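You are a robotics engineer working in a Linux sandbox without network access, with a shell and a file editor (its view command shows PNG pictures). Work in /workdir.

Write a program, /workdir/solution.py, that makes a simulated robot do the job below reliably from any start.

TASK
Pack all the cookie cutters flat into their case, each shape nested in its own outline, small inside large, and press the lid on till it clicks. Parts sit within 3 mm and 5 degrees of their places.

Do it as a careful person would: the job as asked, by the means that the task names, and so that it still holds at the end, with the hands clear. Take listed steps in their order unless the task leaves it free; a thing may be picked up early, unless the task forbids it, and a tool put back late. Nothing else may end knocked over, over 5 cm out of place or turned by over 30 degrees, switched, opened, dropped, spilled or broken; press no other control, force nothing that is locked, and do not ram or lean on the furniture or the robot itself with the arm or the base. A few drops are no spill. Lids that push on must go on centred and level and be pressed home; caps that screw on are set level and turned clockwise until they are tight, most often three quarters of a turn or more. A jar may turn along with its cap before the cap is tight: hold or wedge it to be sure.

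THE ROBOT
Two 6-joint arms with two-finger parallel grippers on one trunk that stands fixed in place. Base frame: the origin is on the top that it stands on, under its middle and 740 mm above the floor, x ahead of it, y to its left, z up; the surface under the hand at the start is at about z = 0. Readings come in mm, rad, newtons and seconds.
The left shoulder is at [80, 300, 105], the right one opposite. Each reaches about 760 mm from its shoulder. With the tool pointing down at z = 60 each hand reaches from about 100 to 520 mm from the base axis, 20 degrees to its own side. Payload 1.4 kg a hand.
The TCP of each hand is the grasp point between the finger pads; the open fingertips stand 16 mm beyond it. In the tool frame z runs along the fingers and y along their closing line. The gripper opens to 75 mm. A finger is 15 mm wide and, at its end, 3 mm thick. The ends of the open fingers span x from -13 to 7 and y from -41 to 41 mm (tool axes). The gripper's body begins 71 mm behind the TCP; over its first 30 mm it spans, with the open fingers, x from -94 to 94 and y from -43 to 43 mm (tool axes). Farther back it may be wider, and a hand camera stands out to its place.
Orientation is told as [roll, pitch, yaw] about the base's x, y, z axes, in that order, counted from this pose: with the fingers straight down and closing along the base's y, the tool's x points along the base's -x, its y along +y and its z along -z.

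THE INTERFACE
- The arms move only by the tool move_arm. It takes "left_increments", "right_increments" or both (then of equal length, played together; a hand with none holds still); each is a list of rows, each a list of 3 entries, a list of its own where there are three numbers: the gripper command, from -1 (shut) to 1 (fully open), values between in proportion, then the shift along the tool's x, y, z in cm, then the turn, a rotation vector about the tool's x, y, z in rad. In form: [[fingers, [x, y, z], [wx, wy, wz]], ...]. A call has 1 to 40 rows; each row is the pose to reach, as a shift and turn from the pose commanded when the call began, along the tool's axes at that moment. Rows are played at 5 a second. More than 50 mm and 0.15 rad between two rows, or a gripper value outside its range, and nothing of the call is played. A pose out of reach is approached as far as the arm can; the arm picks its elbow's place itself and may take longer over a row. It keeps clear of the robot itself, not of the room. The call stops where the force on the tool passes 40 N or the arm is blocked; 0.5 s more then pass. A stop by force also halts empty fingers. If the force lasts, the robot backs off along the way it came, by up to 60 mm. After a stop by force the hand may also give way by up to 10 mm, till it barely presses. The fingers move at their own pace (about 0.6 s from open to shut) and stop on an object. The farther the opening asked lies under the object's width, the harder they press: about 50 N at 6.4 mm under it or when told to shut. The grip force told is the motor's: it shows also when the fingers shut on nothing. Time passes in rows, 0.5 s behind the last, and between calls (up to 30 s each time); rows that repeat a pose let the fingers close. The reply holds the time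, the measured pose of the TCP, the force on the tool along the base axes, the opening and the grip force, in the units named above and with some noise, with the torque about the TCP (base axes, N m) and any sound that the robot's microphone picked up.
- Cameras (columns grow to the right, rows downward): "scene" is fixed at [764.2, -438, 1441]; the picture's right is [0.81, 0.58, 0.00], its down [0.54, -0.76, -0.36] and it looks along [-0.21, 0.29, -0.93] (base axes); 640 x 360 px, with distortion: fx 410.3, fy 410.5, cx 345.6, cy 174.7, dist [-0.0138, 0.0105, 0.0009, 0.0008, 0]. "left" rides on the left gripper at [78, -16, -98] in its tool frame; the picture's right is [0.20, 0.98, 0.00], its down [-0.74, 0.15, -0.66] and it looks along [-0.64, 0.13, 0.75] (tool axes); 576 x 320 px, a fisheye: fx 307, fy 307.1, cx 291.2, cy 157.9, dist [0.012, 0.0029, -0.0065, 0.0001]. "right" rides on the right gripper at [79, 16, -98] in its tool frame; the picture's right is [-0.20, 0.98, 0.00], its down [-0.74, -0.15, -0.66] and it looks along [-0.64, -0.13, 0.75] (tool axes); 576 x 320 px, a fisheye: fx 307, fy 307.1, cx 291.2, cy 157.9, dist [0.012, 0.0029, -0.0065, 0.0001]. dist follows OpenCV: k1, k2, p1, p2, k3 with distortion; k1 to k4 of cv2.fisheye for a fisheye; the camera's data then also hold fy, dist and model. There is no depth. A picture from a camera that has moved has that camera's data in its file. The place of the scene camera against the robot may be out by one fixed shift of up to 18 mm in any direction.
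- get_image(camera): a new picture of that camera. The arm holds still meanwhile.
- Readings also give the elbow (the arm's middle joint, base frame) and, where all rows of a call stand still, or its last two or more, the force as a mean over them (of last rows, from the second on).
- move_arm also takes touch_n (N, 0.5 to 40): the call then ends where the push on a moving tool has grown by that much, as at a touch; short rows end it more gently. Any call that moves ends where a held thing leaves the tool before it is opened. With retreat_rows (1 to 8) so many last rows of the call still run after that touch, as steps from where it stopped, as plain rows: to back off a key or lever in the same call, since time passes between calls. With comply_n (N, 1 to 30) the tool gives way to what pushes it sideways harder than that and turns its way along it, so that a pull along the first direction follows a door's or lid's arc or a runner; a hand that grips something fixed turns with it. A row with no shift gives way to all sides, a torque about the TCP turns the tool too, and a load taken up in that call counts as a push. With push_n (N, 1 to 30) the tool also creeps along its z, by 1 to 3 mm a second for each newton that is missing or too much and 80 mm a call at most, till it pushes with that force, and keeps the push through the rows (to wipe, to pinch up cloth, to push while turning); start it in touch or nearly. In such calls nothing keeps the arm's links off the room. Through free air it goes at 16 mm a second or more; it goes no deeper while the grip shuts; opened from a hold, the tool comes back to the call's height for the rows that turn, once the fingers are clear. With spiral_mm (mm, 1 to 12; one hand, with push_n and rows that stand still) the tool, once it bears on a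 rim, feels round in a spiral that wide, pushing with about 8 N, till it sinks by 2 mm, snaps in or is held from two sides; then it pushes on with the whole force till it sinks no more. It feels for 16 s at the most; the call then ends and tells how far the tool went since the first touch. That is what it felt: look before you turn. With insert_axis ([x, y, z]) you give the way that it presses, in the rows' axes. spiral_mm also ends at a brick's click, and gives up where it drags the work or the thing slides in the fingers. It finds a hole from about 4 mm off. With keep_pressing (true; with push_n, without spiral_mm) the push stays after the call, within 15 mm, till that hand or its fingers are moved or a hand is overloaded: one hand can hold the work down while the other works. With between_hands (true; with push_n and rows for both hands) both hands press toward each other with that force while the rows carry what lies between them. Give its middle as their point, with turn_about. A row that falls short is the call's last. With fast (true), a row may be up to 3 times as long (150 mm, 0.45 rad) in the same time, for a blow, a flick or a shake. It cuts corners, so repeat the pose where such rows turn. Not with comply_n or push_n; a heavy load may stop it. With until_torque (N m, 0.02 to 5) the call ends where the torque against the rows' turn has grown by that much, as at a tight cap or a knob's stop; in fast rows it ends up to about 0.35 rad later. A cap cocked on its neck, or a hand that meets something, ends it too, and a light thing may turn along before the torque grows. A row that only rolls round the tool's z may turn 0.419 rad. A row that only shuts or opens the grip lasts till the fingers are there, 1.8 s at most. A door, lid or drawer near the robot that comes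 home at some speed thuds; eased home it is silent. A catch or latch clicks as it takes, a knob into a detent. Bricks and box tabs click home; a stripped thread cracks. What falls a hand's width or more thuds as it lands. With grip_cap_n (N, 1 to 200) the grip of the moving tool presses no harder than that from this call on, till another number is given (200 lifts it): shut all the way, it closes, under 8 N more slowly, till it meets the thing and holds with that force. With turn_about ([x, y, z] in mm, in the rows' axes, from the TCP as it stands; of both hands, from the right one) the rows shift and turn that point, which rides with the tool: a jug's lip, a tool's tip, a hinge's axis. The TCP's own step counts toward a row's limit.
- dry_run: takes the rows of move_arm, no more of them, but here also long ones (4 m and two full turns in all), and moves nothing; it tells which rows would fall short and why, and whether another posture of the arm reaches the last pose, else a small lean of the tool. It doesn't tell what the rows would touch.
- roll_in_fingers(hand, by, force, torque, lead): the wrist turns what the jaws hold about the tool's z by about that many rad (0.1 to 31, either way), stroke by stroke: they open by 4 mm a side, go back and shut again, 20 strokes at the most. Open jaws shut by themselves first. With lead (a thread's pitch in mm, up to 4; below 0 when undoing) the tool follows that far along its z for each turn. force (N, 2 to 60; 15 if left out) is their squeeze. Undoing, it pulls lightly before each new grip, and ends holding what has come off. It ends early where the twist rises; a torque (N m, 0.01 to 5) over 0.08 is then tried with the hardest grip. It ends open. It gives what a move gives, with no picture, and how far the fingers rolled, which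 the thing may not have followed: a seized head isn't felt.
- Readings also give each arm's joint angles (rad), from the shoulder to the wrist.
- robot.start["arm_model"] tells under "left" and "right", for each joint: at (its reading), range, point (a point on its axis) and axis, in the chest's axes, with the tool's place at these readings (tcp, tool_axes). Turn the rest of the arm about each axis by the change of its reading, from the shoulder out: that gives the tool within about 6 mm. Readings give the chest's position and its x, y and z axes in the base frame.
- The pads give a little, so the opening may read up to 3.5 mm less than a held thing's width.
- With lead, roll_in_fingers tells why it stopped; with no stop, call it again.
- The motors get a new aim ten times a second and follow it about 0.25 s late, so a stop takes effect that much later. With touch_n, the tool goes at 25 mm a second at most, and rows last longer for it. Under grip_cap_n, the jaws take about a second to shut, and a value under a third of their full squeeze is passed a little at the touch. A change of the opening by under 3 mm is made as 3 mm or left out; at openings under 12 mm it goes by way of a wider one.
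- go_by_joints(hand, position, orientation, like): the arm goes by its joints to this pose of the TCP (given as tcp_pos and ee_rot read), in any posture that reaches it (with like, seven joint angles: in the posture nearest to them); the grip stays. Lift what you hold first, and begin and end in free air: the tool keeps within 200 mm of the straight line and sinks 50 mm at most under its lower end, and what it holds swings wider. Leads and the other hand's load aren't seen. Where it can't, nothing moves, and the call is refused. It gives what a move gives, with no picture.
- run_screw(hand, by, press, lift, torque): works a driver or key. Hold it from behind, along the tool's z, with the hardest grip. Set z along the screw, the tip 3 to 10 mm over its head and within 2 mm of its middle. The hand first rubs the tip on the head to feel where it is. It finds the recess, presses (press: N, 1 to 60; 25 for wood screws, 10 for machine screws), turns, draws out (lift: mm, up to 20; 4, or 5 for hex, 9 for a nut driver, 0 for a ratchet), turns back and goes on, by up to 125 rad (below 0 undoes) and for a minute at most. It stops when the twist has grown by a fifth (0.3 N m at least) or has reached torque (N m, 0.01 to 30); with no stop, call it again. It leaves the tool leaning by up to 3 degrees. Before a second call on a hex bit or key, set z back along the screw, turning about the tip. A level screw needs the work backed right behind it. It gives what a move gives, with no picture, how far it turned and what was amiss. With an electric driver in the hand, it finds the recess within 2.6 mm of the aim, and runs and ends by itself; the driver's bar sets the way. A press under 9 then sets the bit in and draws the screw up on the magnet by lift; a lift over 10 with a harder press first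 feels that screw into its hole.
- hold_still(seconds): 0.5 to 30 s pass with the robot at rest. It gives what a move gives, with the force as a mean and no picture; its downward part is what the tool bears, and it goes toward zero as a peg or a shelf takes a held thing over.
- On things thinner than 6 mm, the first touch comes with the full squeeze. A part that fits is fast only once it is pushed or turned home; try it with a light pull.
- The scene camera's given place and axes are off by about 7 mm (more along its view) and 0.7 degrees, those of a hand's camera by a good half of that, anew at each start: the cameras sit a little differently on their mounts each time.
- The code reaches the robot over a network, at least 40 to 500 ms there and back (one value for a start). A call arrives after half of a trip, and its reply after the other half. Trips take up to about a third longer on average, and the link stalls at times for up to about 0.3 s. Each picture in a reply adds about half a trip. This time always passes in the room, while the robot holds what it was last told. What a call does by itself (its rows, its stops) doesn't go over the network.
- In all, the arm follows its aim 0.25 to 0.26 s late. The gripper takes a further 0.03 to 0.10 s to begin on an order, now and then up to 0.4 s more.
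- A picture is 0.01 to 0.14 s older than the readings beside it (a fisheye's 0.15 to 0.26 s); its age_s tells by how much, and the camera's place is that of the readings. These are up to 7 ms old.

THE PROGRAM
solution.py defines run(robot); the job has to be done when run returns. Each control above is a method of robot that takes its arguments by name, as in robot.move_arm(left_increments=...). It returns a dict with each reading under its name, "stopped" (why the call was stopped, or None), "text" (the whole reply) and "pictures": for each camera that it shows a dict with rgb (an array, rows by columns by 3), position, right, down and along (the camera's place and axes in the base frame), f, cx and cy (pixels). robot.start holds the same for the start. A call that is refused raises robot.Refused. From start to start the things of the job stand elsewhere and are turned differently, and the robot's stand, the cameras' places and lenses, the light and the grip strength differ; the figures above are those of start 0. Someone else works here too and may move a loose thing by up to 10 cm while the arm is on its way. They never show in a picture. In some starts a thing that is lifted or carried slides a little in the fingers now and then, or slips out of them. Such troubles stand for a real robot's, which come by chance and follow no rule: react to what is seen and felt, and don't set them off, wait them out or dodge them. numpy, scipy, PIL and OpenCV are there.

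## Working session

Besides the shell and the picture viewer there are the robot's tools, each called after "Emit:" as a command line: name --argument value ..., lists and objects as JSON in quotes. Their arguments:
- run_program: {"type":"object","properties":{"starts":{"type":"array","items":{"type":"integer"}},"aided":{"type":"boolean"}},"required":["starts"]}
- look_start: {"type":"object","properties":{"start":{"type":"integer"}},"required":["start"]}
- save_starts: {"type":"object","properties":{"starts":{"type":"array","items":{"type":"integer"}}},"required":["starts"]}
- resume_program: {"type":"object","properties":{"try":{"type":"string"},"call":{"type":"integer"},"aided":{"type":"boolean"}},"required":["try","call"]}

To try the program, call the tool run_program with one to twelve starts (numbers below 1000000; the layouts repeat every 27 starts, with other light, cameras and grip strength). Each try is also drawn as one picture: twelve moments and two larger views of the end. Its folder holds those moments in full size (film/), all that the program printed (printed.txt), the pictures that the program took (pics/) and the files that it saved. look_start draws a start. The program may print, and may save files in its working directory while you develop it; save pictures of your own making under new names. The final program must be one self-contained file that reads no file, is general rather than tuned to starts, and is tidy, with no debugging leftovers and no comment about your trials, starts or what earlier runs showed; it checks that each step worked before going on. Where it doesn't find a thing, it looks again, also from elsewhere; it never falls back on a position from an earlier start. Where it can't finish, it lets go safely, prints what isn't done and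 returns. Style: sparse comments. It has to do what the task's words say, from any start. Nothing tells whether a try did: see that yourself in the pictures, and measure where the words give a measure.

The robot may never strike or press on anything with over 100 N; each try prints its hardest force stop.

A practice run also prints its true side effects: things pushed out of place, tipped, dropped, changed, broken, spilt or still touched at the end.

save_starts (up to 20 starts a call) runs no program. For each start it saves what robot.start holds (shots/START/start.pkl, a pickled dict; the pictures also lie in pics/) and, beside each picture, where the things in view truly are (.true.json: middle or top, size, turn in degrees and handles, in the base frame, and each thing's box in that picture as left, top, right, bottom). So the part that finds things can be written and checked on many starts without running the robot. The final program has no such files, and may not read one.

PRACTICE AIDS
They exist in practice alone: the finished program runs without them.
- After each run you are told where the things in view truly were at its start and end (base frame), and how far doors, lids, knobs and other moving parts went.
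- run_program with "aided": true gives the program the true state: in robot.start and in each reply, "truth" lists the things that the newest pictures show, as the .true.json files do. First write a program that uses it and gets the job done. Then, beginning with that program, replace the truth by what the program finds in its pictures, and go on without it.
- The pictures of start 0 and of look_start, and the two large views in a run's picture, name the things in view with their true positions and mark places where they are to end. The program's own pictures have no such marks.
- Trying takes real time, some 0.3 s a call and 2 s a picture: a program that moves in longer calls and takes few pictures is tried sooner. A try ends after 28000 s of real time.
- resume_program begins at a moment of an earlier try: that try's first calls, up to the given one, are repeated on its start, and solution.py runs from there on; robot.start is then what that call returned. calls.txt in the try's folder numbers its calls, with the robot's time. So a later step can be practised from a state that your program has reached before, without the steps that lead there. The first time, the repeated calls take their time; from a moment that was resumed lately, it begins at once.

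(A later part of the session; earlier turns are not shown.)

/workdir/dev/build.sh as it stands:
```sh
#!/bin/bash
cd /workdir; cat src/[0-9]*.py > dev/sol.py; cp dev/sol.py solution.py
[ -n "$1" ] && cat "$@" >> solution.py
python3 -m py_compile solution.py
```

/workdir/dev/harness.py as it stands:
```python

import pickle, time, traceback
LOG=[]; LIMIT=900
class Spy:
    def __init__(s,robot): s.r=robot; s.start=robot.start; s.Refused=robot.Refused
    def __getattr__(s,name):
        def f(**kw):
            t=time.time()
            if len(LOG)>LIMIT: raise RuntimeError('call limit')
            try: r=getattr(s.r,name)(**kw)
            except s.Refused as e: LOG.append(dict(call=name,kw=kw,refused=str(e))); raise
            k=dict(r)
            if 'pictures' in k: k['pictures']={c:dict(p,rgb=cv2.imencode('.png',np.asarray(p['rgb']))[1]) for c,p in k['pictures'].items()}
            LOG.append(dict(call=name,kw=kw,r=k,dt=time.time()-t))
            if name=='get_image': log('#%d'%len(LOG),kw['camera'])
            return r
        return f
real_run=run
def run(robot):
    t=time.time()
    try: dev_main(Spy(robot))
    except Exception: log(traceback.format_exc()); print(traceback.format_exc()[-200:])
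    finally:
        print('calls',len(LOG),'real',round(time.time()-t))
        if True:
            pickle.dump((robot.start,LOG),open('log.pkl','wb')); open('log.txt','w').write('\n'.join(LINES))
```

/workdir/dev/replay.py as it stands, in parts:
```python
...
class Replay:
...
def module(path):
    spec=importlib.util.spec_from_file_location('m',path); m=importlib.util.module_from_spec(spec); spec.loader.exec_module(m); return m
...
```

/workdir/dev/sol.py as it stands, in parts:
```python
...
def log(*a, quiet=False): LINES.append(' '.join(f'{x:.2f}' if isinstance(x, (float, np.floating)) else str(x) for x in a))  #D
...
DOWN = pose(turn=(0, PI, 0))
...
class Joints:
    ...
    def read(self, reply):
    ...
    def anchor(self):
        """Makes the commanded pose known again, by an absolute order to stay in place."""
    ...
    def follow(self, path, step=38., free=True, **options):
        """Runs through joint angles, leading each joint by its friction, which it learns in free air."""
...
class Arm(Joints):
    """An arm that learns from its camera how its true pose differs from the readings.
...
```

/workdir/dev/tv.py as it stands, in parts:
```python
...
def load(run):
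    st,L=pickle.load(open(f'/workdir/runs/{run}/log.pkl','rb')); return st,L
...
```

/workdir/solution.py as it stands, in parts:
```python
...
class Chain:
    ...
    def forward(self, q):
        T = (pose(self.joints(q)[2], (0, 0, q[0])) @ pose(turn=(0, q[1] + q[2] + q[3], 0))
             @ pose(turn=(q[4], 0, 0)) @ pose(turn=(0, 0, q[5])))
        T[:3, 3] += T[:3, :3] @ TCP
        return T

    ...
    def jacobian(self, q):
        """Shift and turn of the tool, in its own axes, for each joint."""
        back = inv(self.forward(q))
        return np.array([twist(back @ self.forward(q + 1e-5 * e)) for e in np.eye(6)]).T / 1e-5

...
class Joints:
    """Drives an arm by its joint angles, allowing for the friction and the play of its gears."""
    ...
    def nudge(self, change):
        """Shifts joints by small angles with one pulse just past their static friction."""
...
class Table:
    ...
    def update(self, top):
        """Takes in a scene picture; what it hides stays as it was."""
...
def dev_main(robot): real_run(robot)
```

```bash
cd /workdir/dev; sed 's/  */ /g' /tmp/t40.txt | head -190 | grep -v "^Try" | awk '{ if ($2==3) { for(i=1;i<=NF;i++) if($i=="dr"){r+=$(i+1); z+=$(i+3); n++} } else { if(n) printf "   nudges %d mean dr %.1f dz %.1f\n", n, r/n, z/n; n=r=z=0; print substr($0,1,110) } }' | tail -120
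```

```text
60 7 aim [-311. 564. 1283. 1242. -21. -24.] motor-aim [ 2. 26. 15. -13. 0. -0.] dr -1.6 dz -13.1 F [0.7, -0.4,
63 23 aim [-199. 488. 1513. 1177. 405. 1678.] motor-aim [-10. -14. -11. 8. -12. -13.] dr 1.2 dz 7.6 F [-1.3, -
65 10 aim [-210. 508. 1615. 1050. 406. 1677.] motor-aim [ -2. -27. -2. 9. -12. -12.] dr 0.3 dz 10.0 F [-1.9, -
   nudges 1 mean dr 0.4 dz -0.5
68 1 aim [-212. 481. 1613. 1051. 390. 1665.] motor-aim [ 1. 1. -0. -1. 3. 0.] dr 0.2 dz -0.2 F [0.3, -0.7, -0.
69 6 aim [-212. 419. 1442. 1254. 393. 1665.] motor-aim [ -0. 22. 16. -13. 0. -0.] dr -1.7 dz -12.4 F [0.6, 0.0
73 26 aim [ 495. 989. 621. 1113. -155. -252.] motor-aim [ -5. -31. 30. 0. 9. 11.] dr -4.5 dz 7.1 F [-7.2, -3.4
75 21 aim [ 472. 877. 851. 943. -177. -270.] motor-aim [ 9. 34. -13. 16. 14. 13.] dr -2.9 dz -15.1 F [8.9, 5.2
   nudges 4 mean dr -0.7 dz 0.3
82 1 aim [ 482. 926. 842. 947. -163. -275.] motor-aim [ 1. -8. 12. -2. 0. 3.] dr -1.8 dz 0.6 F [0.3, 0.2, 1.0]
83 7 aim [ 483. 823. 854. 972. -163. -272.] motor-aim [ -1. 21. 7. -18. -0. -0.] dr 2.3 dz -11.7 F [8.1, 4.7, 
87 12 aim [1180. 651. 1081. 1129. -25. 11.] motor-aim [ -2. 20. 3. -20. -10. -14.] dr 3.9 dz -8.8 F [1.9, 5.8,
90 10 aim [1130. 823. 948. 984. -334. -736.] motor-aim [ 4. -27. 24. 16. 19. 15.] dr -8.4 dz 4.6 F [-4.0, -10.
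92 6 aim [1152. 899. 942. 967. -335. -738.] motor-aim [ -6. -20. 11. 18. 10. 10.] dr -5.5 dz 5.5 F [-4.4, -7.5
   nudges 1 mean dr -0.7 dz 0.6
95 1 aim [1146. 880. 953. 981. -330. -728.] motor-aim [-1. -1. -6. 4. 2. 2.] dr 0.5 dz 2.0 F [-0.1, -1.0, -0.2
96 6 aim [1143. 750. 947. 1024. -328. -726.] motor-aim [-0. 40. -7. -0. 3. -0.] dr 0.7 dz -17.7 F [-0.4, 2.3, 
99 23 aim [ 356. 750. 1066. 907. 136. 380.] motor-aim [ -2. -29. 10. -2. -11. -14.] dr -1.1 dz 11.1 F [-0.5, 0
101 6 aim [ 372. 755. 1152. 824. 146. 384.] motor-aim [ -7. -22. -4. 7. -10. -11.] dr 0.6 dz 11.5 F [0.7, -0.5
   nudges 10 mean dr -1.0 dz -2.4
115 1 aim [ 359. 737. 1179. 799. 124. 379.] motor-aim [ 0. 3. 2. -0. 0. 1.] dr -0.6 dz -1.9 F [2.0, 1.9, 0.8] 
116 7 aim [ 361. 705. 1042. 942. 124. 380.] motor-aim [ 2. 32. 12. -12. 0. 0.] dr -0.8 dz -18.7 F [-0.1, 0.2, 
120 13 aim [751. 831. 884. 900. -43. -2.] motor-aim [ 0. -14. -5. 20. 8. 9.] dr -3.2 dz 7.2 F [-6.9, -6.4, -2.
123 8 aim [845. 918. 894. 716. 316. 516.] motor-aim [ -9. -10. -15. 19. -13. -15.] dr -0.8 dz 8.8 F [0.4, 0.3,
125 11 aim [848. 974. 900. 699. 320. 523.] motor-aim [ -8. -6. -20. 22. -13. -10.] dr 0.0 dz 8.2 F [-4.8, -6.9
127 6 aim [838. 850. 880. 759. 307. 513.] motor-aim [ -0. 26. -9. -14. -0. -2.] dr 4.0 dz -9.9 F [2.9, 4.0, 0.
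130 7 aim [732. 757. 948. 906. -43. -1.] motor-aim [ 6. 41. -25. -12. 11. 11.] dr 7.4 dz -11.9 F [7.1, 6.3, 1.
133 10 aim [ 654. 934. 845. 774. -560. -708.] motor-aim [ 10. -20. 10. 20. 20. 17.] dr -6.0 dz 4.4 F [-6.7, -3
135 6 aim [ 654. 992. 885. 741. -555. -676.] motor-aim [ 10. -25. -4. 10. 10. -6.] dr 0.7 dz 14.0 F [-0.7, 0.1
   nudges 3 mean dr 0.2 dz -0.2
140 1 aim [ 666. 965. 904. 722. -545. -702.] motor-aim [ 1. -0. -1. 1. 2. 0.] dr -0.0 dz 0.1 F [-0.4, -0.5, 0.
141 6 aim [ 666. 837. 904. 762. -542. -702.] motor-aim [-0. 32. -5. -9. -0. -0.] dr 2.2 dz -14.9 F [4.7, 3.0, 
144 17 aim [1404. -34. 2312. 120. -24. 15.] motor-aim [-20. -3. 2. 2. -19. -19.] dr -0.9 dz 0.2 F [0.3, 0.0, 1
146 6 aim [1404. 41. 2395. -43. -24. 15.] motor-aim [-10. -15. -16. 5. -8. -12.] dr 5.9 dz 10.1 F [0.9, -0.9, 
147 1 aim [1404. 41. 2395. -43. -24. 15.] motor-aim [-13. -15. -18. 5. -11. -13.] dr 6.4 dz 10.7 F [0.0, 0.2, 
148 7 aim [1391. -77. 2283. 130. -35. 2.] motor-aim [ -0. 10. 19. -18. 0. -0.] dr -2.3 dz -8.0 F [1.3, 0.4, -2
151 23 aim [1276. 507. 1470. 1161. -4. 1343.] motor-aim [ 6. -18. -11. 14. -6. -12.] dr -0.1 dz 9.8 F [-0.1, 0
153 6 aim [1273. 532. 1570. 1033. -32. 1289.] motor-aim [ 8. -22. 1. 0. 13. 10.] dr 1.3 dz 7.1 F [-0.1, 0.1, 1
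155 1 aim [1273. 532. 1570. 1033. -32. 1289.] motor-aim [ 5. -18. 1. 1. 8. 8.] dr 1.3 dz 6.2 F [-1.5, -2.6, 0.
156 7 aim [1280. 450. 1397. 1245. -24. 1297.] motor-aim [ -3. 14. 25. -15. 0. -1.] dr -2.8 dz -11.4 F [0.1, -0
159 24 aim [ 661. 798. 943. 1377. -46. -1770.] motor-aim [ 7. -18. 13. 1. 9. 14.] dr -3.0 dz 4.9 F [-3.6, -2.0
161 7 aim [ 659. 806. 1037. 1298. -35. -1776.] motor-aim [ 8. -20. -0. 7. 0. 10.] dr -0.4 dz 9.2 F [-3.2, -1.5
   nudges 5 mean dr -0.3 dz -1.6
169 1 aim [ 671. 813. 1038. 1292. -26. -1768.] motor-aim [-0. 9. -8. 17. 1. 2.] dr -2.8 dz -1.9 F [-0.2, -1.3,
170 6 aim [ 670. 719. 1030. 1341. -25. -1766.] motor-aim [ 0. 30. -5. 3. 0. 0.] dr -0.5 dz -12.1 F [4.2, 2.6, 
175 25 aim [ -87. 557. 1137. 891. -49. 11.] motor-aim [ 3. 23. -4. 12. 10. -13.] dr -1.5 dz -10.7 F [5.6, -0.7
178 19 aim [ -14. 993. 845. 546. -137. -1679.] motor-aim [ -8. -29. 34. 5. 6. 13.] dr -6.8 dz 3.2 F [-6.1, 0.2
180 8 aim [ -8. 883. 978. 492. -113. -1651.] motor-aim [ -7. 28. -5. 16. -8. -12.] dr -2.2 dz -18.1 F [9.1, -1
181 8 aim [ -7. 990. 975. 473. -122. -1663.] motor-aim [ -5. -19. 8. 16. -0. -1.] dr -3.3 dz 6.1 F [-9.4, -0.7
   nudges 1 mean dr -0.3 dz 0.0
184 6 aim [ -2. 1026. 917. 473. -100. -1638.] motor-aim [ -7. -26. 21. 13. -10. -15.] dr -4.5 dz 5.7 F [-9.7, 
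185 5 aim [ 1. 1050. 890. 487. -98. -1636.] motor-aim [ -7. -29. 32. -2. -8. -14.] dr -3.8 dz 5.7 F [-10.9, -0
   nudges 1 mean dr 0.6 dz 0.6
187 1 aim [ -6. 1022. 922. 477. -111. -1650.] motor-aim [-1. 1. 3. -7. 1. -2.] dr 0.5 dz -0.6 F [-1.1, 0.1, 0.
188 6 aim [ -9. 913. 925. 512. -110. -1651.] motor-aim [ -1. 45. -14. -4. 0. 0.] dr 2.0 dz -22.0 F [6.0, -0.8,
192 34 aim [-289. 750. 1058. 1183. 88. 1229.] motor-aim [ 3. -23. 5. 4. -8. -13.] dr -1.8 dz 9.3 F [-1.9, 0.8,
194 7 aim [-273. 846. 1012. 1185. 82. 1215.] motor-aim [ -6. -17. 12. 9. -4. 1.] dr -3.5 dz 4.9 F [-7.7, 1.0, 
195 1 aim [-273. 846. 1012. 1185. 82. 1215.] motor-aim [ -8. -18. 10. 10. -4. 0.] dr -3.5 dz 5.4 F [0.1, -0.4,
196 7 aim [-281. 721. 1022. 1228. 78. 1215.] motor-aim [ 2. 22. 2. -11. 0. 0.] dr 1.4 dz -10.4 F [7.4, -2.1, 1
200 26 aim [-168. 815. 951. 1291. -28. -939.] motor-aim [ -8. -14. 10. 10. 8. 7.] dr -4.7 dz 3.8 F [-6.5, 0.6,
202 7 aim [-167. 906. 930. 1281. -6. -885.] motor-aim [ -8. -23. 17. -3. -10. -16.] dr -1.5 dz 5.9 F [-3.7, -0
   nudges 4 mean dr -1.1 dz -0.8
208 1 aim [-180. 882. 955. 1287. -17. -889.] motor-aim [-0. -0. 12. -2. 0. 1.] dr -2.5 dz -2.6 F [5.1, -0.2, 0
209 6 aim [-178. 727. 966. 1328. -17. -889.] motor-aim [ 1. 27. 2. -13. -0. 0.] dr 2.2 dz -12.1 F [8.0, -1.7, 
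212 20 aim [ 325. 578. 1277. 1224. -6. 1646.] motor-aim [ -8. 30. -3. 6. -5. -15.] dr -2.0 dz -11.4 F [4.5, 1.
   nudges 10 mean dr 0.1 dz 0.2
229 1 aim [ 314. 680. 1281. 1208. -32. 1658.] motor-aim [-2. 2. 0. 12. 0. -5.] dr -3.2 dz -1.0 F [-3.3, -1.7, 
230 7 aim [ 314. 640. 1152. 1361. -32. 1653.] motor-aim [ -1. 26. 22. -14. 0. 0.] dr -2.7 dz -16.3 F [-1.3, 0.
234 22 aim [ 570. 342. 1556. 1191. -7. -22.] motor-aim [-10. 22. -12. 12. -12. 13.] dr -0.1 dz -3.9 F [4.6, 1.
237 5 aim [ 673. 418. 1610. 1113. -6. -214.] motor-aim [ -8. -20. 4. 4. -6. 10.] dr -1.2 dz 5.4 F [-0.7, -1.0,
239 5 aim [ 674. 453. 1700. 990. -26. -203.] motor-aim [ -7. -15. -12. 9. 11. -1.] dr 3.0 dz 7.4 F [1.3, 0.1, 
   nudges 1 mean dr -0.7 dz 0.2
242 1 aim [ 667. 438. 1688. 1009. -21. -200.] motor-aim [-3. -1. 1. 2. 0. 0.] dr -0.7 dz 0.2 F [-1.0, -0.5, 1.
243 6 aim [ 664. 367. 1521. 1218. -21. -200.] motor-aim [ -1. 15. 30. -19. 0. -1.] dr -3.6 dz -11.7 F [0.2, 0.
246 17 aim [ 689. 803. 937. 1382. 2. -1775.] motor-aim [ -7. -32. 39. -13. -8. 16.] dr -5.5 dz 3.9 F [-5.2, -3
248 6 aim [ 664. 773. 996. 1345. -30. -1783.] motor-aim [ 9. -1. -3. 6. 12. 15.] dr -0.9 dz 1.9 F [2.4, 3.4, 1
   nudges 34 mean dr 0.0 dz 1.5
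299 1 aim [ 663. 860. 949. 1372. -35. -1785.] motor-aim [-2. 1. 1. 5. 3. -2.] dr -1.6 dz -0.6 F [1.1, 1.4, 0.5
300 6 aim [ 664. 759. 950. 1410. -32. -1787.] motor-aim [ 0. 29. -3. -9. 1. 2.] dr 1.9 dz -11.9 F [4.8, 3.4, -
303 19 aim [ 545. 688. 1012. 1140. -30. 7.] motor-aim [ 5. 24. -1. 7. -2. -13.] dr -1.7 dz -10.5 F [7.4, 4.4, 
306 10 aim [ 551. 856. 770. 1337. -216. -802.] motor-aim [ 1. -32. 33. -23. 13. 17.] dr -0.6 dz 6.4 F [-8.8, -
311 29 aim [ 489. 790. 996. 1297. -12. 1786.] motor-aim [ 6. -31. 12. -1. -5. -6.] dr -2.0 dz 11.2 F [0.6, 1.4
313 6 aim [ 496. 863. 977. 1272. -33. 1758.] motor-aim [ 1. -33. 34. -2. 8. 12.] dr -5.0 dz 6.1 F [-7.2, -4.4,
   nudges 3 mean dr 1.7 dz 0.7
318 1 aim [ 497. 829. 1016. 1269. -21. 1772.] motor-aim [-0. -0. 5. -1. -2. -1.] dr -1.0 dz -1.0 F [-1.6, -0.2
319 6 aim [ 497. 699. 1020. 1308. -23. 1771.] motor-aim [ 1. 26. 2. -13. 0. 0.] dr 2.2 dz -12.3 F [3.2, 1.2, -
323 35 aim [ 677. 819. 918. 1387. -24. -1793.] motor-aim [ -9. -26. 6. 5. 1. 13.] dr -2.6 dz 10.0 F [-0.4, 0.0
325 6 aim [ 666. 761. 973. 1360. -44. -1818.] motor-aim [-1. 29. -3. 10. 12. 16.] dr -3.5 dz -12.0 F [5.7, 4.6
```

```bash
cd /workdir/dev; cat > t41.py <<'E'
from replay import *
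import sys,pickle
run=sys.argv[1]
m=module(f'/workdir/runs/{run}/solution.py'); R=Replay(run,int(sys.argv[2]) if len(sys.argv)>2 else None); out=[]
play=m.Joints.play
def p(self,path,**o):
    a0,m0=self.aim,self.motor
    r=play(self,path,**o)
    T=self.chain.forward(self.motor); J=self.chain.jacobian(self.motor)
    w=np.r_[np.array(self.reply[self.side+'_force'])@T[:3,:3]/1000, np.array(self.reply[self.side+'_wrist_torque'])@T[:3,:3]]
    out.append(dict(k=R.k,side=self.side,path=np.array(path),a0=a0,m0=m0,aim=self.aim,motor=self.motor,tau=J.T@w,sure=self.sure,text=self.reply['text']))
    return r
m.Joints.play=p
try: m.dev_main(R)
except R.End: pass
pickle.dump(out,open(f'/tmp/plays_{run}.pkl','wb'))
E
python3 t41.py 024_start60 600 >/dev/null; cat > t42.py <<'E'
import pickle,sys,numpy as np
np.set_printoptions(precision=1,suppress=True,linewidth=200)
D=pickle.load(open(f'/tmp/plays_{sys.argv[1]}.pkl','rb')); K=np.array([80,80,80,12,10,10])
for d in D:
    if int(sys.argv[2])<=d['k']<=int(sys.argv[3]): print(d['k'],len(d['path']),'q3',int(d['motor'][2]*1000),'m-aim',((d['motor']-d['aim'])*1000).round(),'tau/K',(d['tau']/K*1000).round(),'dev',((d['motor']-d['aim']-d['tau']/K)*1000).round())
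E
python3 t42.py 024_start60 396 470
```

```text
396 27 q3 1704 m-aim [ 9. 15.  3. -1. -6. -4.] tau/K [  1.  -5. -19. -89. -10.  -1.] dev [ 8. 20. 22. 88.  4. -2.]
399 9 q3 1680 m-aim [ -4. -18.  -0.  -1. -12.  15.] tau/K [-1. -6. -4. 13.  4.  2.] dev [ -3. -12.   4. -15. -16.  14.]
401 10 q3 1776 m-aim [ -1. -23.   4.   2.  -9.   7.] tau/K [  2.  -3.   2.  35. -16.   5.] dev [ -3. -20.   2. -33.   7.   2.]
403 3 q3 1776 m-aim [-1. -1. 11. -5. -1. -7.] tau/K [  1.  -3.  -7. -27.  -6.   0.] dev [-2.  2. 18. 21.  5. -8.]
404 3 q3 1774 m-aim [-0. -0.  8. -4. -1.  0.] tau/K [  5.  -4. -12. -50. -17.   1.] dev [-5.  4. 20. 46. 16. -1.]
405 3 q3 1774 m-aim [-0. -0.  8. -3. -0. -0.] tau/K [  3.  -7. -18. -68. -11.  -0.] dev [-4.  6. 26. 65. 11.  0.]
406 3 q3 1770 m-aim [ 0.  0.  4.  1. -1.  0.] tau/K [ -0.  -1. -10. -51.   2.  -3.] dev [ 0.  1. 14. 52. -3.  3.]
407 1 q3 1771 m-aim [ 1.  0.  4. -0.  0.  0.] tau/K [ -1.  -4. -10. -38.   4.  -2.] dev [ 2.  4. 14. 38. -4.  2.]
408 6 q3 1634 m-aim [ -1.  13.  28. -19.  -1.   0.] tau/K [  1.   4.  -0. -31.  -6.   2.] dev [-1.  9. 28. 12.  5. -2.]
411 17 q3 657 m-aim [ -6. -46.  71. -36.  13.  -9.] tau/K [ 10.  22.  31. 180.  18. -48.] dev [ -16.  -68.   40. -216.   -5.   38.]
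413 10 q3 705 m-aim [ -8.  -4.  40. -24.  -2.  -9.] tau/K [  -9.  -21.  -31. -179.  -12.   37.] dev [  1.  17.  71. 155.  10. -46.]
414 3 q3 741 m-aim [ -3. -15.  36. -14.   2.  -1.] tau/K [ 2. -2. -0.  8. -6. -3.] dev [ -5. -13.  37. -22.   8.   2.]
415 3 q3 765 m-aim [ -2.  -7.  24. -11.   1.  -0.] tau/K [ -0. -11. -13. -55. -18.  14.] dev [ -2.   4.  36.  44.  19. -14.]
416 3 q3 767 m-aim [-1.  4.  2.  1. -1. -0.] tau/K [ -4.  -5. -11. -70.   5.  16.] dev [  4.   9.  13.  71.  -5. -16.]
417 3 q3 778 m-aim [ 0.  6. 10.  1.  0.  0.] tau/K [  -5.  -13.  -23. -137.   -7.   33.] dev [  6.  19.  33. 138.   8. -33.]
418 3 q3 815 m-aim [  2. -13.  37. -15.   2.   0.] tau/K [  7.  15.  21. 105.   4. -28.] dev [  -5.  -28.   16. -120.   -3.   29.]
420 3 q3 819 m-aim [-3. 10.  4.  2. -2. -0.] tau/K [ -5.  -6. -14. -92.  -4.  24.] dev [  2.  16.  18.  95.   2. -24.]
421 3 q3 836 m-aim [ 0. -3. 17. -7.  0.  0.] tau/K [  -6.   -7.  -17. -109.   -3.   28.] dev [  6.   4.  34. 102.   3. -28.]
422 3 q3 841 m-aim [-0.  6.  5. -1. -0.  0.] tau/K [ -2.  -5.  -9. -54.  -4.  13.] dev [  2.  11.  14.  53.   3. -13.]
423 3 q3 864 m-aim [ 1. -9. 23. -6.  0. -0.] tau/K [  7.  10.  17.  91.  -6. -22.] dev [ -6. -20.   6. -97.   6.  22.]
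425 3 q3 870 m-aim [-1.  0.  6. -1. -0. -1.] tau/K [ -3. -10. -18. -98. -10.  22.] dev [  2.  11.  24.  98.   9. -23.]
426 3 q3 886 m-aim [-0. -1. 16. -6.  0. -1.] tau/K [ -1.  -8. -15. -83.  -7.  21.] dev [  1.   7.  31.  77.   7. -21.]
427 3 q3 893 m-aim [0. 1. 7. 0. 0. 0.] tau/K [  1.   0.  -3. -20.  -5.   9.] dev [-1.  0.  9. 21.  6. -9.]
428 3 q3 907 m-aim [ 2. -1. 14. -3.  0. -0.] tau/K [ -3.   5.  -1. -25.   6.   7.] dev [ 4. -6. 14. 22. -6. -7.]
430 3 q3 922 m-aim [ 1. -1. 15. -6. -0.  0.] tau/K [ -2.  -3.  -5. -25.   2.   5.] dev [ 2.  2. 20. 20. -2. -4.]
431 3 q3 928 m-aim [-2.  5.  6. -6.  0. -0.] tau/K [ -3. -10. -13. -61.  -3.  18.] dev [  1.  14.  18.  55.   3. -18.]
432 3 q3 931 m-aim [ 0.  4.  4. -1. -0. -0.] tau/K [-4. -0. -1. -7. 10.  0.] dev [  4.   5.   5.   6. -11.  -0.]
433 3 q3 938 m-aim [ 0. -0.  7. -0.  0.  3.] tau/K [  -7.  -17.  -24. -109.   -5.   24.] dev [  7.  17.  30. 108.   5. -21.]
436 31 q3 567 m-aim [ -8. -31.  30. -22. -10.   1.] tau/K [  3.  15.  26. 179.  16. -38.] dev [ -11.  -46.    3. -201.  -26.   38.]
437 3 q3 594 m-aim [ -2.  -8.  28. -12.  -4.  -1.] tau/K [  5.   1.  -1. -11. -14.   2.] dev [-7. -9. 29. -1. 10. -3.]
438 3 q3 626 m-aim [  0. -10.  31. -12.   2.   0.] tau/K [ 4.  5.  4. 16. -1. -8.] dev [ -3. -15.  27. -28.   3.   8.]
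439 3 q3 648 m-aim [ -1.  -4.  22. -10.   0.   1.] tau/K [ 2.  1.  0. -1. -0. -3.] dev [ -2.  -5.  21. -10.   1.   4.]
440 3 q3 650 m-aim [-1.  5.  2.  1.  0. -0.] tau/K [  -7.  -16.  -24. -148.   -8.   33.] dev [  6.  21.  27. 149.   8. -34.]
442 3 q3 681 m-aim [  1.  -9.  31. -15.   2.   1.] tau/K [  -9.  -25.  -34. -192.  -11.   36.] dev [ 10.  16.  65. 177.  13. -35.]
443 3 q3 757 m-aim [  0. -32.  75. -35.   0.  -0.] tau/K [-2. -2. -1. -2.  9. -1.] dev [  2. -30.  77. -33.  -9.   1.]
444 3 q3 792 m-aim [ -1. -11.  35. -14.  -0.  -0.] tau/K [  -7.  -17.  -25. -129.   -6.   31.] dev [  6.   7.  60. 115.   6. -31.]
445 3 q3 829 m-aim [ -2. -11.  37. -19.  -0.  -3.] tau/K [ 3. -1.  5. 44.  2. -9.] dev [ -5. -10.  32. -63.  -2.   6.]
447 3 q3 844 m-aim [  2.   0.  16. -10.   1.  -1.] tau/K [  -6.  -22.  -30. -151.  -14.   31.] dev [  7.  23.  46. 141.  14. -31.]
448 3 q3 854 m-aim [ 1.  3. 10. -7. -1. -1.] tau/K [ -12.  -22.  -32. -164.    3.   37.] dev [ 12.  25.  42. 157.  -4. -38.]
449 3 q3 868 m-aim [-1.  1. 13. -6.  0.  4.] tau/K [ -3.   3.  -2. -27.  10.   5.] dev [ 1. -1. 15. 21. -9. -1.]
450 3 q3 868 m-aim [ 1.  8.  1.  4.  0. -1.] tau/K [  9.  11.  15.  73. -10. -15.] dev [ -8.  -3. -14. -69.  10.  14.]
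452 3 q3 869 m-aim [-2.  9.  1. -0. -0.  1.] tau/K [ -10.  -23.  -31. -152.    3.   34.] dev [  9.  32.  32. 152.  -3. -32.]
453 3 q3 875 m-aim [-1.  6.  6. -5. -0. -2.] tau/K [ -12.  -20.  -26. -123.    2.   28.] dev [ 11.  26.  32. 118.  -2. -30.]
454 3 q3 877 m-aim [ 1.  8.  2. -0.  0.  1.] tau/K [ -11.   -7.  -19. -123.   12.   24.] dev [ 11.  16.  21. 123. -12. -23.]
455 3 q3 884 m-aim [ 1.  4.  8. -1.  0.  0.] tau/K [  0.  -5. -10. -60.  -9.  11.] dev [  0.   9.  18.  59.   9. -11.]
456 1 q3 884 m-aim [ 1.  4.  8. -1.  0.  0.] tau/K [ -3.  -3.  -7. -45.   2.   7.] dev [ 4.  7. 15. 44. -2. -7.]
458 4 q3 896 m-aim [ -1.  15.  12. -19.   0.   0.] tau/K [  -3.  -13.  -26. -151.  -16.   33.] dev [  2.  27.  38. 132.  16. -33.]
461 21 q3 1137 m-aim [-7. 20.  5. -1. -8. 16.] tau/K [  -6.  -10.  -26. -144.   11.    5.] dev [ -2.  30.  31. 142. -19.  12.]
464 22 q3 511 m-aim [  3. -26.  22. -30.  12. -16.] tau/K [  6.  19.  26. 167.  18. -43.] dev [  -3.  -45.   -4. -196.   -5.   28.]
466 13 q3 613 m-aim [  1.   2.  49. -25.  12.  -7.] tau/K [  -8.  -15.  -29. -203.   -8.   40.] dev [  8.  16.  78. 177.  20. -47.]
467 3 q3 629 m-aim [ -3.  -2.  16. -12.   0.  -0.] tau/K [ -0. -11. -13. -71. -10.  12.] dev [ -3.   9.  29.  59.  10. -12.]
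468 3 q3 633 m-aim [-1.  3.  4. -3. -2.  1.] tau/K [  -6.  -26.  -30. -156.  -17.   36.] dev [  5.  28.  34. 153.  15. -35.]
469 3 q3 666 m-aim [ -0. -13.  33. -18.  -1.  -0.] tau/K [ -13.  -20.  -32. -197.    1.   47.] dev [ 13.   7.  65. 179.  -2. -47.]
470 3 q3 678 m-aim [-1. -2. 12. -1. -1. -3.] tau/K [  -7.  -14.  -20. -113.   -4.   25.] dev [  7.  12.  32. 112.   3. -28.]
```

```bash
cd /workdir; cat > dev/p20.py <<'E'
LIMIT=400
def dev_main(robot):
    arm=Arm(robot,'right'); arm.anchor()
    def goto(q):
        T=arm.chain.forward(q); a=Rotation.from_matrix((T@DOWN)[:3,:3]).as_euler('xyz')
        arm.read(robot.go_by_joints(hand='right',position=T[:3,3].tolist(),orientation=a.tolist())); arm.aim=q; arm.sure=True
    def show(tag,q0): log(tag,((arm.motor-q0)*1000).round(),arm.reply['right_force'])
    e=np.eye(6)
    for q0 in (np.array([0,.85,.65,1.42,-.16,1.5]),np.array([0,.65,1.05,1.3,-.16,1.5])):
        for name,path in (('J2- std',[q0-.045*e[1],q0,q0]),('J2+ std',[q0+.035*e[1],q0,q0]),('J2- long end',[q0-.045*e[1]]+[q0]*9),
                          ('J2- slow',[q0-s*.045*e[1] for s in (1/3,2/3,1,2/3,1/3,0,0)]),('J4 std',[q0-.02*e[3],q0,q0]),('J1 std',[q0+.02*e[0],q0,q0])):
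            goto(q0); show(name+' anchor',q0)
            for k in range(6):
                arm.play(path); show('   pulse',q0)
            arm.play([q0]*4); show('   still',q0)
        goto(q0); show('anchor',q0)
E
dev/build.sh dev/harness.py dev/p20.py
```

```text
(no output)
```

Emit:
run_program --starts '[60]' --aided true

```text
start 60: the program ran to its end; ended at 162 s after 99 calls; force stops 0; side effects: none; picture: runs/025_start60/film.png
truly, at the start (base frame, mm): large star cutter middle [73.0, -132.0, 11.0], turned 39.0 degrees; medium star cutter middle [333.0, -105.0, 11.0], turned -92.0 degrees; small star cutter middle [485.0, 115.0, 11.0], turned -56.0 degrees; large heart cutter middle [614.0, -233.0, 11.0], turned -57.0 degrees; medium heart cutter middle [257.0, 14.0, 11.0], turned 72.0 degrees; small heart cutter middle [517.0, -244.0, 11.0], turned 140.0 degrees; large round cutter middle [803.0, -160.0, 11.0], turned 114.0 degrees; medium round cutter middle [422.0, -275.0, 11.0], turned 130.0 degrees; small round cutter middle [741.0, -325.0, 11.0], turned 137.0 degrees; tiny round cutter middle [257.0, -59.0, 11.0], turned -163.0 degrees; large square cutter middle [489.0, 215.0, 11.0], turned 108.0 degrees; medium square cutter middle [334.0, -383.0, 11.0], turned -94.0 degrees; small square cutter middle [255.0, 188.0, 11.0], turned 112.0 degrees; cutter case lid middle [793.0, 60.0, 21.0], turned 30.0 degrees; cookie cutter case middle [500.0, -80.0, 18.0], turned 0.0 degrees
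truly, at the end (base frame, mm): large star cutter middle [73.0, -132.0, 11.0], turned 39.0 degrees; medium star cutter middle [333.0, -105.0, 11.0], turned -92.0 degrees; small star cutter middle [485.0, 115.0, 11.0], turned -56.0 degrees; large heart cutter middle [614.0, -233.0, 11.0], turned -57.0 degrees; medium heart cutter middle [257.0, 14.0, 11.0], turned 72.0 degrees; small heart cutter middle [517.0, -244.0, 11.0], turned 140.0 degrees; large round cutter middle [803.0, -160.0, 11.0], turned 114.0 degrees; medium round cutter middle [422.0, -275.0, 11.0], turned 130.0 degrees; small round cutter middle [741.0, -325.0, 11.0], turned 137.0 degrees; tiny round cutter middle [257.0, -59.0, 11.0], turned -163.0 degrees; large square cutter middle [489.0, 215.0, 11.0], turned 108.0 degrees; medium square cutter middle [334.0, -383.0, 11.0], turned -94.0 degrees; small square cutter middle [255.0, 188.0, 11.0], turned 112.0 degrees; cutter case lid middle [793.0, 60.0, 21.0], turned 30.0 degrees; cookie cutter case middle [500.0, -80.0, 18.0], turned 0.0 degrees
calls 99 real 111
```

```bash
cd /workdir; sed 's/  */ /g' runs/025_start60/log.txt | cut -c1-100
```

```text
J2- std anchor [ 7. -26. 34. -12. 17. -79.] [-7.2, 0.6, -3.6]
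 pulse [ 5. -24. 1. -5. 8. -12.] [0.8, 0.7, 1.9]
 pulse [ 5. -14. -1. -3. 8. -9.] [-9.9, -0.2, -3.8]
 pulse [ 5. -13. -4. 0. 9. -8.] [1.1, 1.1, 2.7]
 pulse [ 5. -14. -6. 4. 9. -8.] [-0.8, 0.7, 0.0]
 pulse [ 5. -14. -16. 6. 8. -9.] [-2.7, 0.8, 0.2]
 pulse [ 5. -10. -24. 11. 8. -8.] [-7.8, 0.6, -3.3]
 still [ 5. -9. -24. 11. 8. -8.] [-7.9, 0.8, -2.5]
J2+ std anchor [ 4. -9. -11. 11. 8. -8.] [1.5, 0.0, 2.7]
 pulse [ 5. 6. -6. 9. 8. -8.] [-4.9, -0.1, -2.6]
 pulse [ 4. 7. 17. 2. 8. -8.] [8.0, 0.2, 2.4]
 pulse [ 4. 7. 17. 1. 8. -8.] [5.7, 0.1, 2.1]
 pulse [ 4. 6. 1. 0. 6. -8.] [-5.9, -0.1, -3.2]
 pulse [ 3. 7. -1. 1. 6. -8.] [-2.2, 1.0, -1.1]
 pulse [ 3. 8. -2. 1. 6. -8.] [0.5, 0.5, -0.9]
 still [ 3. 7. -2. 1. 6. -8.] [0.6, 0.1, 0.5]
J2- long end anchor [ 3. 7. -2. 1. 6. -8.] [0.1, 0.5, -0.1]
 pulse [ 3. 8. 25. -8. 7. -8.] [2.7, 0.6, -0.9]
 pulse [ 2. -17. 31. -10. 6. -8.] [-0.6, 1.2, -0.6]
 pulse [ 1. -17. 30. -10. 6. -8.] [0.7, 0.9, 1.4]
 pulse [ 1. -17. 33. -16. 6. -8.] [5.1, -0.2, 2.6]
 pulse [ 3. -17. 31. -19. 6. -7.] [-2.9, 0.3, -1.2]
 pulse [ 2. -18. 23. -15. 6. -6.] [-2.2, 0.1, -0.7]
 still [ 2. -18. 23. -16. 6. -6.] [-2.6, -0.2, -1.6]
J2- slow anchor [ 2. -18. 23. -16. 6. -6.] [0.3, -0.5, -0.2]
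 pulse [ 2. -18. 16. -10. 6. -6.] [0.4, -0.9, 1.1]
 pulse [ 1. -18. 5. -6. 6. -6.] [2.3, -0.1, 1.5]
 pulse [ 1. -17. 23. -7. 7. -6.] [1.9, 0.4, 2.1]
 pulse [ 1. -17. 20. -5. 6. -6.] [3.3, 0.2, 2.6]
 pulse [ 2. -19. 2. -6. 6. -6.] [-7.0, -0.5, -2.0]
 pulse [ 2. -18. 11. -5. 6. -6.] [-4.9, -0.3, -1.6]
 still [ 2. -17. 11. -5. 6. -6.] [-3.7, 0.1, -0.9]
J4 std anchor [ 2. -17. 11. -5. 6. -6.] [-5.4, -0.1, -0.7]
 pulse [ 0. -16. 17. -7. 6. -6.] [0.7, 0.0, 1.5]
 pulse [ 1. -17. 15. -8. 6. -6.] [-7.5, 1.1, -3.3]
 pulse [ 2. -16. 12. -7. 6. -6.] [-0.1, -0.5, 0.5]
 pulse [ 1. -16. 38. -15. 6. -6.] [1.4, -0.3, 1.0]
 pulse [ 2. -16. 33. -16. 6. -6.] [-3.1, -1.0, -1.6]
 pulse [ 1. -16. 29. -17. 6. -6.] [-7.3, -0.1, -3.1]
 still [ 1. -16. 28. -16. 6. -6.] [-6.4, 0.4, -3.2]
J1 std anchor [ 1. -16. 24. -15. 5. -6.] [-7.5, 0.1, -3.3]
 pulse [ 1. -16. 24. -15. 5. -6.] [-1.4, -0.4, -0.5]
 pulse [ 2. -16. 24. -15. 4. -6.] [-1.7, -0.4, -0.1]
 pulse [ 2. -16. 24. -15. 4. -6.] [-5.4, 0.1, -2.6]
 pulse [ 1. -14. -9. 3. 5. -6.] [-8.6, 0.8, -3.0]
 pulse [ 1. -14. -9. 5. 5. -6.] [-6.5, 1.0, -1.4]
 pulse [ 2. -13. -2. 6. 4. -6.] [-2.4, 1.0, 0.2]
 still [ 2. -13. -2. 6. 4. -6.] [-2.5, 0.0, 0.1]
anchor [ 1. -12. -1. 6. 5. -6.] [2.8, 0.3, 1.8]
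J2- std anchor [ 1. 18. -7. 22. 5. -6.] [5.9, 0.3, 1.5]
 pulse [ 2. -7. 2. 4. 6. -6.] [3.3, 0.1, 2.1]
 pulse [ 1. -7. 3. 3. 5. -6.] [-4.7, 1.0, -0.9]
 pulse [ 2. -8. 3. 3. 5. -6.] [-0.4, -0.1, -0.3]
 pulse [ 1. -8. 3. 3. 5. -6.] [0.6, -0.3, 1.3]
 pulse [ 2. -7. 11. 2. 5. -6.] [4.7, 0.0, 2.5]
 pulse [ 3. -9. 14. -1. 4. -4.] [-2.9, -0.1, -1.3]
 still [ 3. -9. 14. -1. 4. -4.] [-1.8, -0.5, -1.2]
J2+ std anchor [ 1. -9. 14. -2. 4. -6.] [0.3, 0.4, -0.2]
 pulse [ 1. 1. 14. -3. 5. -4.] [1.9, 0.1, 0.8]
 pulse [ 2. 1. 14. -4. 5. -4.] [1.3, -1.3, 0.1]
 pulse [ 3. 1. 15. -7. 5. -4.] [0.2, -0.6, -0.4]
 pulse [ 1. 1. 15. -7. 5. -4.] [-4.5, 0.4, -2.0]
 pulse [ 1. 0. 15. -7. 5. -4.] [3.8, 0.5, 0.9]
 pulse [ 0. 0. 15. -7. 4. -5.] [-0.2, -0.2, -0.7]
 still [-0. 1. 15. -7. 5. -5.] [-0.6, -0.2, 0.4]
J2- long end anchor [ 2. 1. 15. -7. 5. -4.] [-2.1, -0.8, -1.6]
 pulse [ 2. -6. 13. -7. 4. -4.] [-0.1, -0.5, -0.1]
 pulse [ 0. -6. 13. -7. 4. -4.] [-0.3, -0.2, -0.3]
 pulse [-1. -6. 9. -7. 5. -4.] [-5.8, 1.3, -1.8]
 pulse [-0. -6. 9. -7. 4. -4.] [-0.7, 0.3, 0.4]
 pulse [ 0. -6. 8. -7. 4. -4.] [-2.9, 0.0, -0.9]
 pulse [-0. -6. 8. -5. 4. -4.] [-2.6, -0.2, -2.0]
 still [-0. -6. 8. -5. 4. -4.] [-3.1, 0.1, -1.1]
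J2- slow anchor [-0. -6. 8. -5. 4. -4.] [-2.2, 0.6, -0.6]
 pulse [ 1. -12. 7. -6. 5. -4.] [-6.4, 0.2, -1.8]
 pulse [ 3. -12. 9. -5. 5. -4.] [-5.0, 0.9, -2.2]
 pulse [ 1. -12. 9. -5. 5. -4.] [-3.5, -0.6, -0.8]
 pulse [ 2. -13. 6. -5. 5. -4.] [-3.3, -0.1, -0.3]
 pulse [ 2. -13. 6. -5. 5. -4.] [-4.9, -0.9, -1.4]
 pulse [ 1. -13. 6. -5. 5. -4.] [0.2, -0.1, 1.1]
 still [ 1. -13. 6. -5. 5. -4.] [0.2, 0.3, 0.3]
J4 std anchor [ 1. -13. 6. -5. 5. -4.] [0.0, -0.3, 0.4]
 pulse [ 2. -12. 6. -7. 5. -3.] [-1.1, 0.2, -0.1]
 pulse [ 3. -12. 5. -7. 4. -3.] [-1.5, -0.6, -0.5]
 pulse [ 1. -12. 5. -7. 5. -3.] [-2.7, -0.3, -0.2]
 pulse [ 1. -11. 5. -9. 5. -4.] [0.5, 0.0, 0.3]
 pulse [ 2. -11. 5. -9. 5. -3.] [-1.9, 1.1, -0.2]
 pulse [ 1. -11. 5. -9. 5. -4.] [-3.5, 0.4, -1.2]
 still [ 1. -11. 5. -9. 5. -4.] [-4.0, -0.1, -1.2]
J1 std anchor [ 1. -11. 4. -8. 5. -4.] [-1.5, -0.5, -0.1]
 pulse [ 1. -11. 8. -9. 5. -4.] [3.6, -0.5, 2.4]
 pulse [ 2. -11. 9. -8. 4. -3.] [-6.3, -0.3, -2.7]
 pulse [ 2. -11. 8. -8. 4. -4.] [-3.6, 0.0, -1.4]
 pulse [ 2. -11. 8. -8. 4. -4.] [-3.9, 0.2, -0.8]
 pulse [ 2. -11. 8. -8. 4. -4.] [-0.4, -0.2, 0.4]
 pulse [ 2. -11. 8. -8. 4. -4.] [0.9, -0.4, 1.3]
 still [ 2. -11. 9. -8. 4. -4.] [1.2, -0.2, 1.2]
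anchor [ 2. -11. 9. -8. 4. -4.] [-3.9, 0.0, -1.5]
```

```bash
cd /workdir/dev; cat > t41.py <<'E'
from replay import *
import sys,pickle
run=sys.argv[1]
m=module(f'/workdir/runs/{run}/solution.py'); R=Replay(run); out=[]; cur={}
play=m.Joints.play; nudge=m.Joints.nudge
def p(self,path,**o):
    a0,m0=self.aim,self.motor
    r=play(self,path,**o)
    out.append(dict(k=R.k,side=self.side,path=np.array(path),a0=a0,m0=m0,aim=self.aim,motor=self.motor,sure=self.sure,width=self.width,**cur)); cur.clear()
    return r
def n(self,change):
    cur.update(change=change.copy(),stick=self.stick.copy()); return nudge(self,change)
m.Joints.play=p; m.Joints.nudge=n
try: m.dev_main(R)
except BaseException as e: print(type(e))
pickle.dump(out,open(f'/tmp/plays_{run}.pkl','wb'))
E
ls ../runs | grep 024_ | xargs -P2 -I{} sh -c 'python3 t41.py {} >/dev/null 2>&1'; ls -la /tmp/plays_*
```

```text
-rw-r--r-- 1 agent agent 387136 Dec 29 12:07 /tmp/plays_024_start54.pkl
-rw-r--r-- 1 agent agent 259784 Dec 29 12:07 /tmp/plays_024_start55.pkl
-rw-r--r-- 1 agent agent 607073 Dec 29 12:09 /tmp/plays_024_start56.pkl
-rw-r--r-- 1 agent agent 213663 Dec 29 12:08 /tmp/plays_024_start57.pkl
-rw-r--r-- 1 agent agent 555920 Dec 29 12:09 /tmp/plays_024_start60.pkl
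-rw-r--r-- 1 agent agent 335790 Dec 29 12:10 /tmp/plays_024_start61.pkl
-rw-r--r-- 1 agent agent 223767 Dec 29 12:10 /tmp/plays_024_start66.pkl
-rw-r--r-- 1 agent agent 243861 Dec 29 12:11 /tmp/plays_024_start68.pkl
-rw-r--r-- 1 agent agent 257605 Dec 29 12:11 /tmp/plays_024_start69.pkl
-rw-r--r-- 1 agent agent 260732 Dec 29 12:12 /tmp/plays_024_start76.pkl
-rw-r--r-- 1 agent agent 290168 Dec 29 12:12 /tmp/plays_024_start78.pkl
-rw-r--r-- 1 agent agent 223147 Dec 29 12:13 /tmp/plays_024_start80.pkl
```

```bash
cd /workdir/dev; cat > t42.py <<'E'
import pickle,sys,glob,numpy as np
np.set_printoptions(precision=1,suppress=True,linewidth=200)
allr=[]
for f in sorted(glob.glob('/tmp/plays_024*')):
    D=[d for d in pickle.load(open(f,'rb')) if 'change' in d and d['sure']]
    C=np.array([d['change'] for d in D]); mv=np.array([d['motor']-d['m0'] for d in D])*1000; err=np.array([d['motor']-d['aim'] for d in D])*1000
    q3=np.array([d['m0'][2] for d in D]); allr.append((C,mv,err,q3))
    s=''
    for j in (1,2,3):
        u=C[:,j]==0; s+=f' | J{j+1} idle {mv[u,j].mean():.1f}±{mv[u,j].std():.1f}'
        for sg in (1,-1):
            k=C[:,j]*sg>0; s+=f' {"+-"[sg<0]}:{(err[k,j]*sg).mean():.1f}±{err[k,j].std():.1f} st{np.median([d["stick"][int(sg<0),j] for d,kk in zip(D,k) if kk])*1000:.0f}'
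    print(f[-6:-4],len(D),'q3 %.2f'%np.median(q3),s)
C,mv,err,q3=[np.concatenate(x) for x in zip(*allr)]
for lo,hi in ((.3,.7),(.7,.9),(.9,1.1),(1.1,1.3),(1.3,1.6),(1.6,2),(2,3)):
    k=(q3>=lo)&(q3<hi); s=''
    for j in range(6):
        u=k&(C[:,j]==0); c=k&(C[:,j]!=0); s+=f' J{j+1} {mv[u,j].mean():.1f}±{mv[u,j].std():.1f}/{err[c,j].mean():.1f}±{err[c,j].std():.1f}({c.sum()})'
    print(lo,hi,k.sum(),s)
E
python3 t42.py 2>/dev/null
```

```text
54 267 q3 1.24  | J2 idle -0.2±1.3 +:-3.5±8.4 st35 -:0.4±6.1 st43 | J3 idle -1.2±4.0 +:0.1±6.7 st13 -:-2.7±5.5 st32 | J4 idle 0.4±2.2 +:0.5±4.8 st16 -:-0.3±4.8 st13
55 219 q3 2.10  | J2 idle -0.3±0.9 +:-0.0±5.5 st21 -:0.1±3.9 st23 | J3 idle -0.5±1.5 +:-0.7±4.5 st19 -:-2.9±6.6 st29 | J4 idle 0.0±0.9 +:-0.2±3.6 st11 -:0.1±3.0 st11
56 652 q3 1.06  | J2 idle 0.0±1.0 +:-0.4±6.4 st29 -:-0.2±4.4 st40 | J3 idle -3.5±7.2 +:-4.8±12.1 st37 -:-2.9±9.9 st29 | J4 idle 2.2±3.9 +:3.8±7.1 st8 -:-0.5±5.5 st27
57 170 q3 1.30  | J2 idle -0.2±0.6 +:-0.7±5.8 st36 -:0.0±4.4 st37 | J3 idle 1.6±3.4 +:-1.4±6.4 st17 -:-2.6±1.5 st23 | J4 idle -0.0±0.8 +:-0.4±1.8 st16 -:-0.1±3.3 st11
60 588 q3 0.92  | J2 idle -0.2±1.5 +:-1.6±7.1 st48 -:0.2±6.2 st36 | J3 idle 8.0±10.9 +:2.7±14.6 st8 -:-5.2±10.8 st48 | J4 idle -1.7±4.2 +:-1.1±8.2 st22 -:2.2±6.5 st4
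61 288 q3 1.27  | J2 idle -0.2±0.7 +:-1.2±6.4 st33 -:-0.2±5.4 st36 | J3 idle 2.0±4.6 +:-1.3±7.6 st25 -:-7.4±8.8 st46 | J4 idle -0.1±3.0 +:-1.8±7.6 st26 -:0.3±4.4 st6
66 172 q3 1.50  | J2 idle -0.1±0.5 +:-0.1±4.6 st27 -:-0.9±4.7 st36 | J3 idle 0.3±0.8 +:-1.4±5.1 st12 -:-2.0±3.8 st31 | J4 idle -0.1±0.8 +:-0.1±2.8 st14 -:-0.1±2.6 st7
68 194 q3 1.48  | J2 idle 0.0±0.5 +:0.1±5.8 st26 -:-0.9±3.6 st39 | J3 idle 0.1±1.4 +:-2.8±7.7 st19 -:-1.6±7.3 st24 | J4 idle -0.1±2.0 +:-0.5±2.7 st13 -:0.2±3.1 st8
69 202 q3 2.31  | J2 idle -0.0±0.5 +:0.5±5.0 st14 -:0.2±5.8 st26 | J3 idle 0.5±1.3 +:-2.3±3.5 st16 -:-1.7±0.0 st22 | J4 idle 0.0±0.7 +:-0.1±2.3 st11 -:-0.2±3.0 st12
76 210 q3 1.97  | J2 idle 0.6±4.0 +:0.3±7.6 st25 -:0.9±6.0 st29 | J3 idle 0.2±4.4 +:-4.4±4.7 st14 -:2.0±5.2 st23 | J4 idle 0.2±1.5 +:-2.8±11.6 st18 -:0.9±6.1 st13
78 291 q3 2.16  | J2 idle -0.1±1.0 +:0.2±4.7 st15 -:0.2±4.9 st18 | J3 idle -0.3±1.0 +:-0.2±7.0 st20 -:-1.6±5.8 st25 | J4 idle 0.1±1.1 +:0.1±2.2 st8 -:-0.2±3.7 st14
80 165 q3 1.64  | J2 idle -0.1±0.5 +:-0.1±5.0 st27 -:0.6±6.5 st32 | J3 idle 0.2±1.1 +:-3.2±6.0 st18 -:1.9±8.2 st22 | J4 idle 0.3±0.9 +:-0.1±3.3 st13 -:-0.1±3.3 st15
0.3 0.7 71  J1 -0.9±1.7/0.6±2.8(7) J2 -1.0±7.3/-4.8±7.1(37) J3 7.2±19.1/10.2±21.7(7) J4 -0.8±10.0/-5.6±12.5(63) J5 -0.4±1.6/-0.3±3.0(41) J6 -0.1±0.7/-0.1±1.7(34)
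0.7 0.9 565  J1 -0.6±1.5/-2.3±2.7(12) J2 -0.0±2.0/-0.5±6.3(326) J3 2.5±12.0/4.7±10.8(51) J4 0.0±5.9/-1.1±7.7(437) J5 -0.0±0.7/-0.1±3.0(267) J6 0.1±0.9/-0.2±2.1(237)
0.9 1.1 594  J1 -0.4±1.4/-8.5±1.6(4) J2 -0.1±0.8/-0.6±6.0(329) J3 1.9±9.0/-1.7±8.0(69) J4 1.3±3.8/0.4±5.7(449) J5 0.1±0.7/0.0±2.9(252) J6 0.1±0.6/0.1±2.0(250)
1.1 1.3 291  J1 -0.1±1.1/-0.5±0.8(3) J2 -0.1±0.5/-2.3±6.5(181) J3 1.0±4.4/-5.0±7.2(17) J4 0.4±1.6/-0.3±3.4(190) J5 -0.1±0.6/-0.8±2.8(96) J6 -0.0±0.6/-0.1±2.1(156)
1.3 1.6 603  J1 -0.6±1.5/0.3±3.4(10) J2 -0.0±0.5/0.2±5.1(289) J3 -0.1±1.6/0.5±5.5(46) J4 0.5±2.1/0.3±4.0(393) J5 -0.1±1.2/0.0±2.8(254) J6 0.0±0.6/-0.1±1.9(316)
1.6 2 590  J1 -0.3±1.3/-0.1±2.8(19) J2 -0.0±0.5/0.1±6.2(328) J3 -0.3±1.8/0.5±5.4(30) J4 0.5±1.6/0.4±3.9(316) J5 0.1±1.0/0.1±3.4(234) J6 0.1±0.7/0.2±2.2(390)
2 3 704  J1 0.1±1.5/-2.0±3.0(19) J2 -0.0±0.5/0.1±6.0(406) J3 -0.1±1.3/-1.4±4.1(11) J4 0.1±0.8/-0.0±3.7(369) J5 -0.0±1.0/0.0±2.4(252) J6 -0.0±1.0/-0.1±2.6(401)
```

```bash
cd /workdir; cat > dev/p21.py <<'E'
LIMIT=600
def dev_main(robot):
    arm=Arm(robot,'right'); arm.anchor()
    def goto(q):
        T=arm.chain.forward(q); a=Rotation.from_matrix((T@DOWN)[:3,:3]).as_euler('xyz')
        arm.read(robot.go_by_joints(hand='right',position=T[:3,3].tolist(),orientation=a.tolist())); arm.aim=q; arm.sure=True
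    q0=np.array([0,.5,1.25,1.25,-.1,1.]); d=np.array([.03,.06,.07,.05,.05,.05])
    def measure(tag,n):
        for k in range(n):
            got=[]
            for s in (1,-1):
                arm.play([q0+s*d/2,q0+s*d,q0+s*d,q0+s*d*.6,q0+s*d*.3,q0,q0]); got.append(arm.motor)
            m=np.mean(got,0); log(tag,arm.reply['time_s'],((m-q0)*1000).round(),(arm.chain.forward(m)-arm.chain.forward(q0))[:3,3],'half band',((got[0]-got[1])*500).round())
    far=[np.array([-.6,.1,2.,.8,0,-1.]),np.array([.5,.7,.8,1.2,.2,0])]
    arm.follow([q0]); measure('first',10)
    for k in range(6): arm.follow([far[0],q0]); arm.follow([far[1],q0])
    measure('travelled',6)
    for k in range(60): arm.play([q0-.045*np.eye(6)[1]*(-1)**k,q0,q0])
    measure('pulsed',6)
    goto(q0); measure('anchored',6)
    robot.hold_still(seconds=30); robot.hold_still(seconds=30); measure('waited',4)
    for k in range(6): arm.follow([far[0],q0]); arm.follow([far[1],q0])
    measure('travelled',4)
    for k in range(60): arm.play([q0-.045*np.eye(6)[1]*(-1)**k,q0,q0])
    measure('pulsed',4)
    goto(q0); measure('anchored',4)
E
dev/build.sh dev/harness.py dev/p21.py
```

```text
(no output)
```

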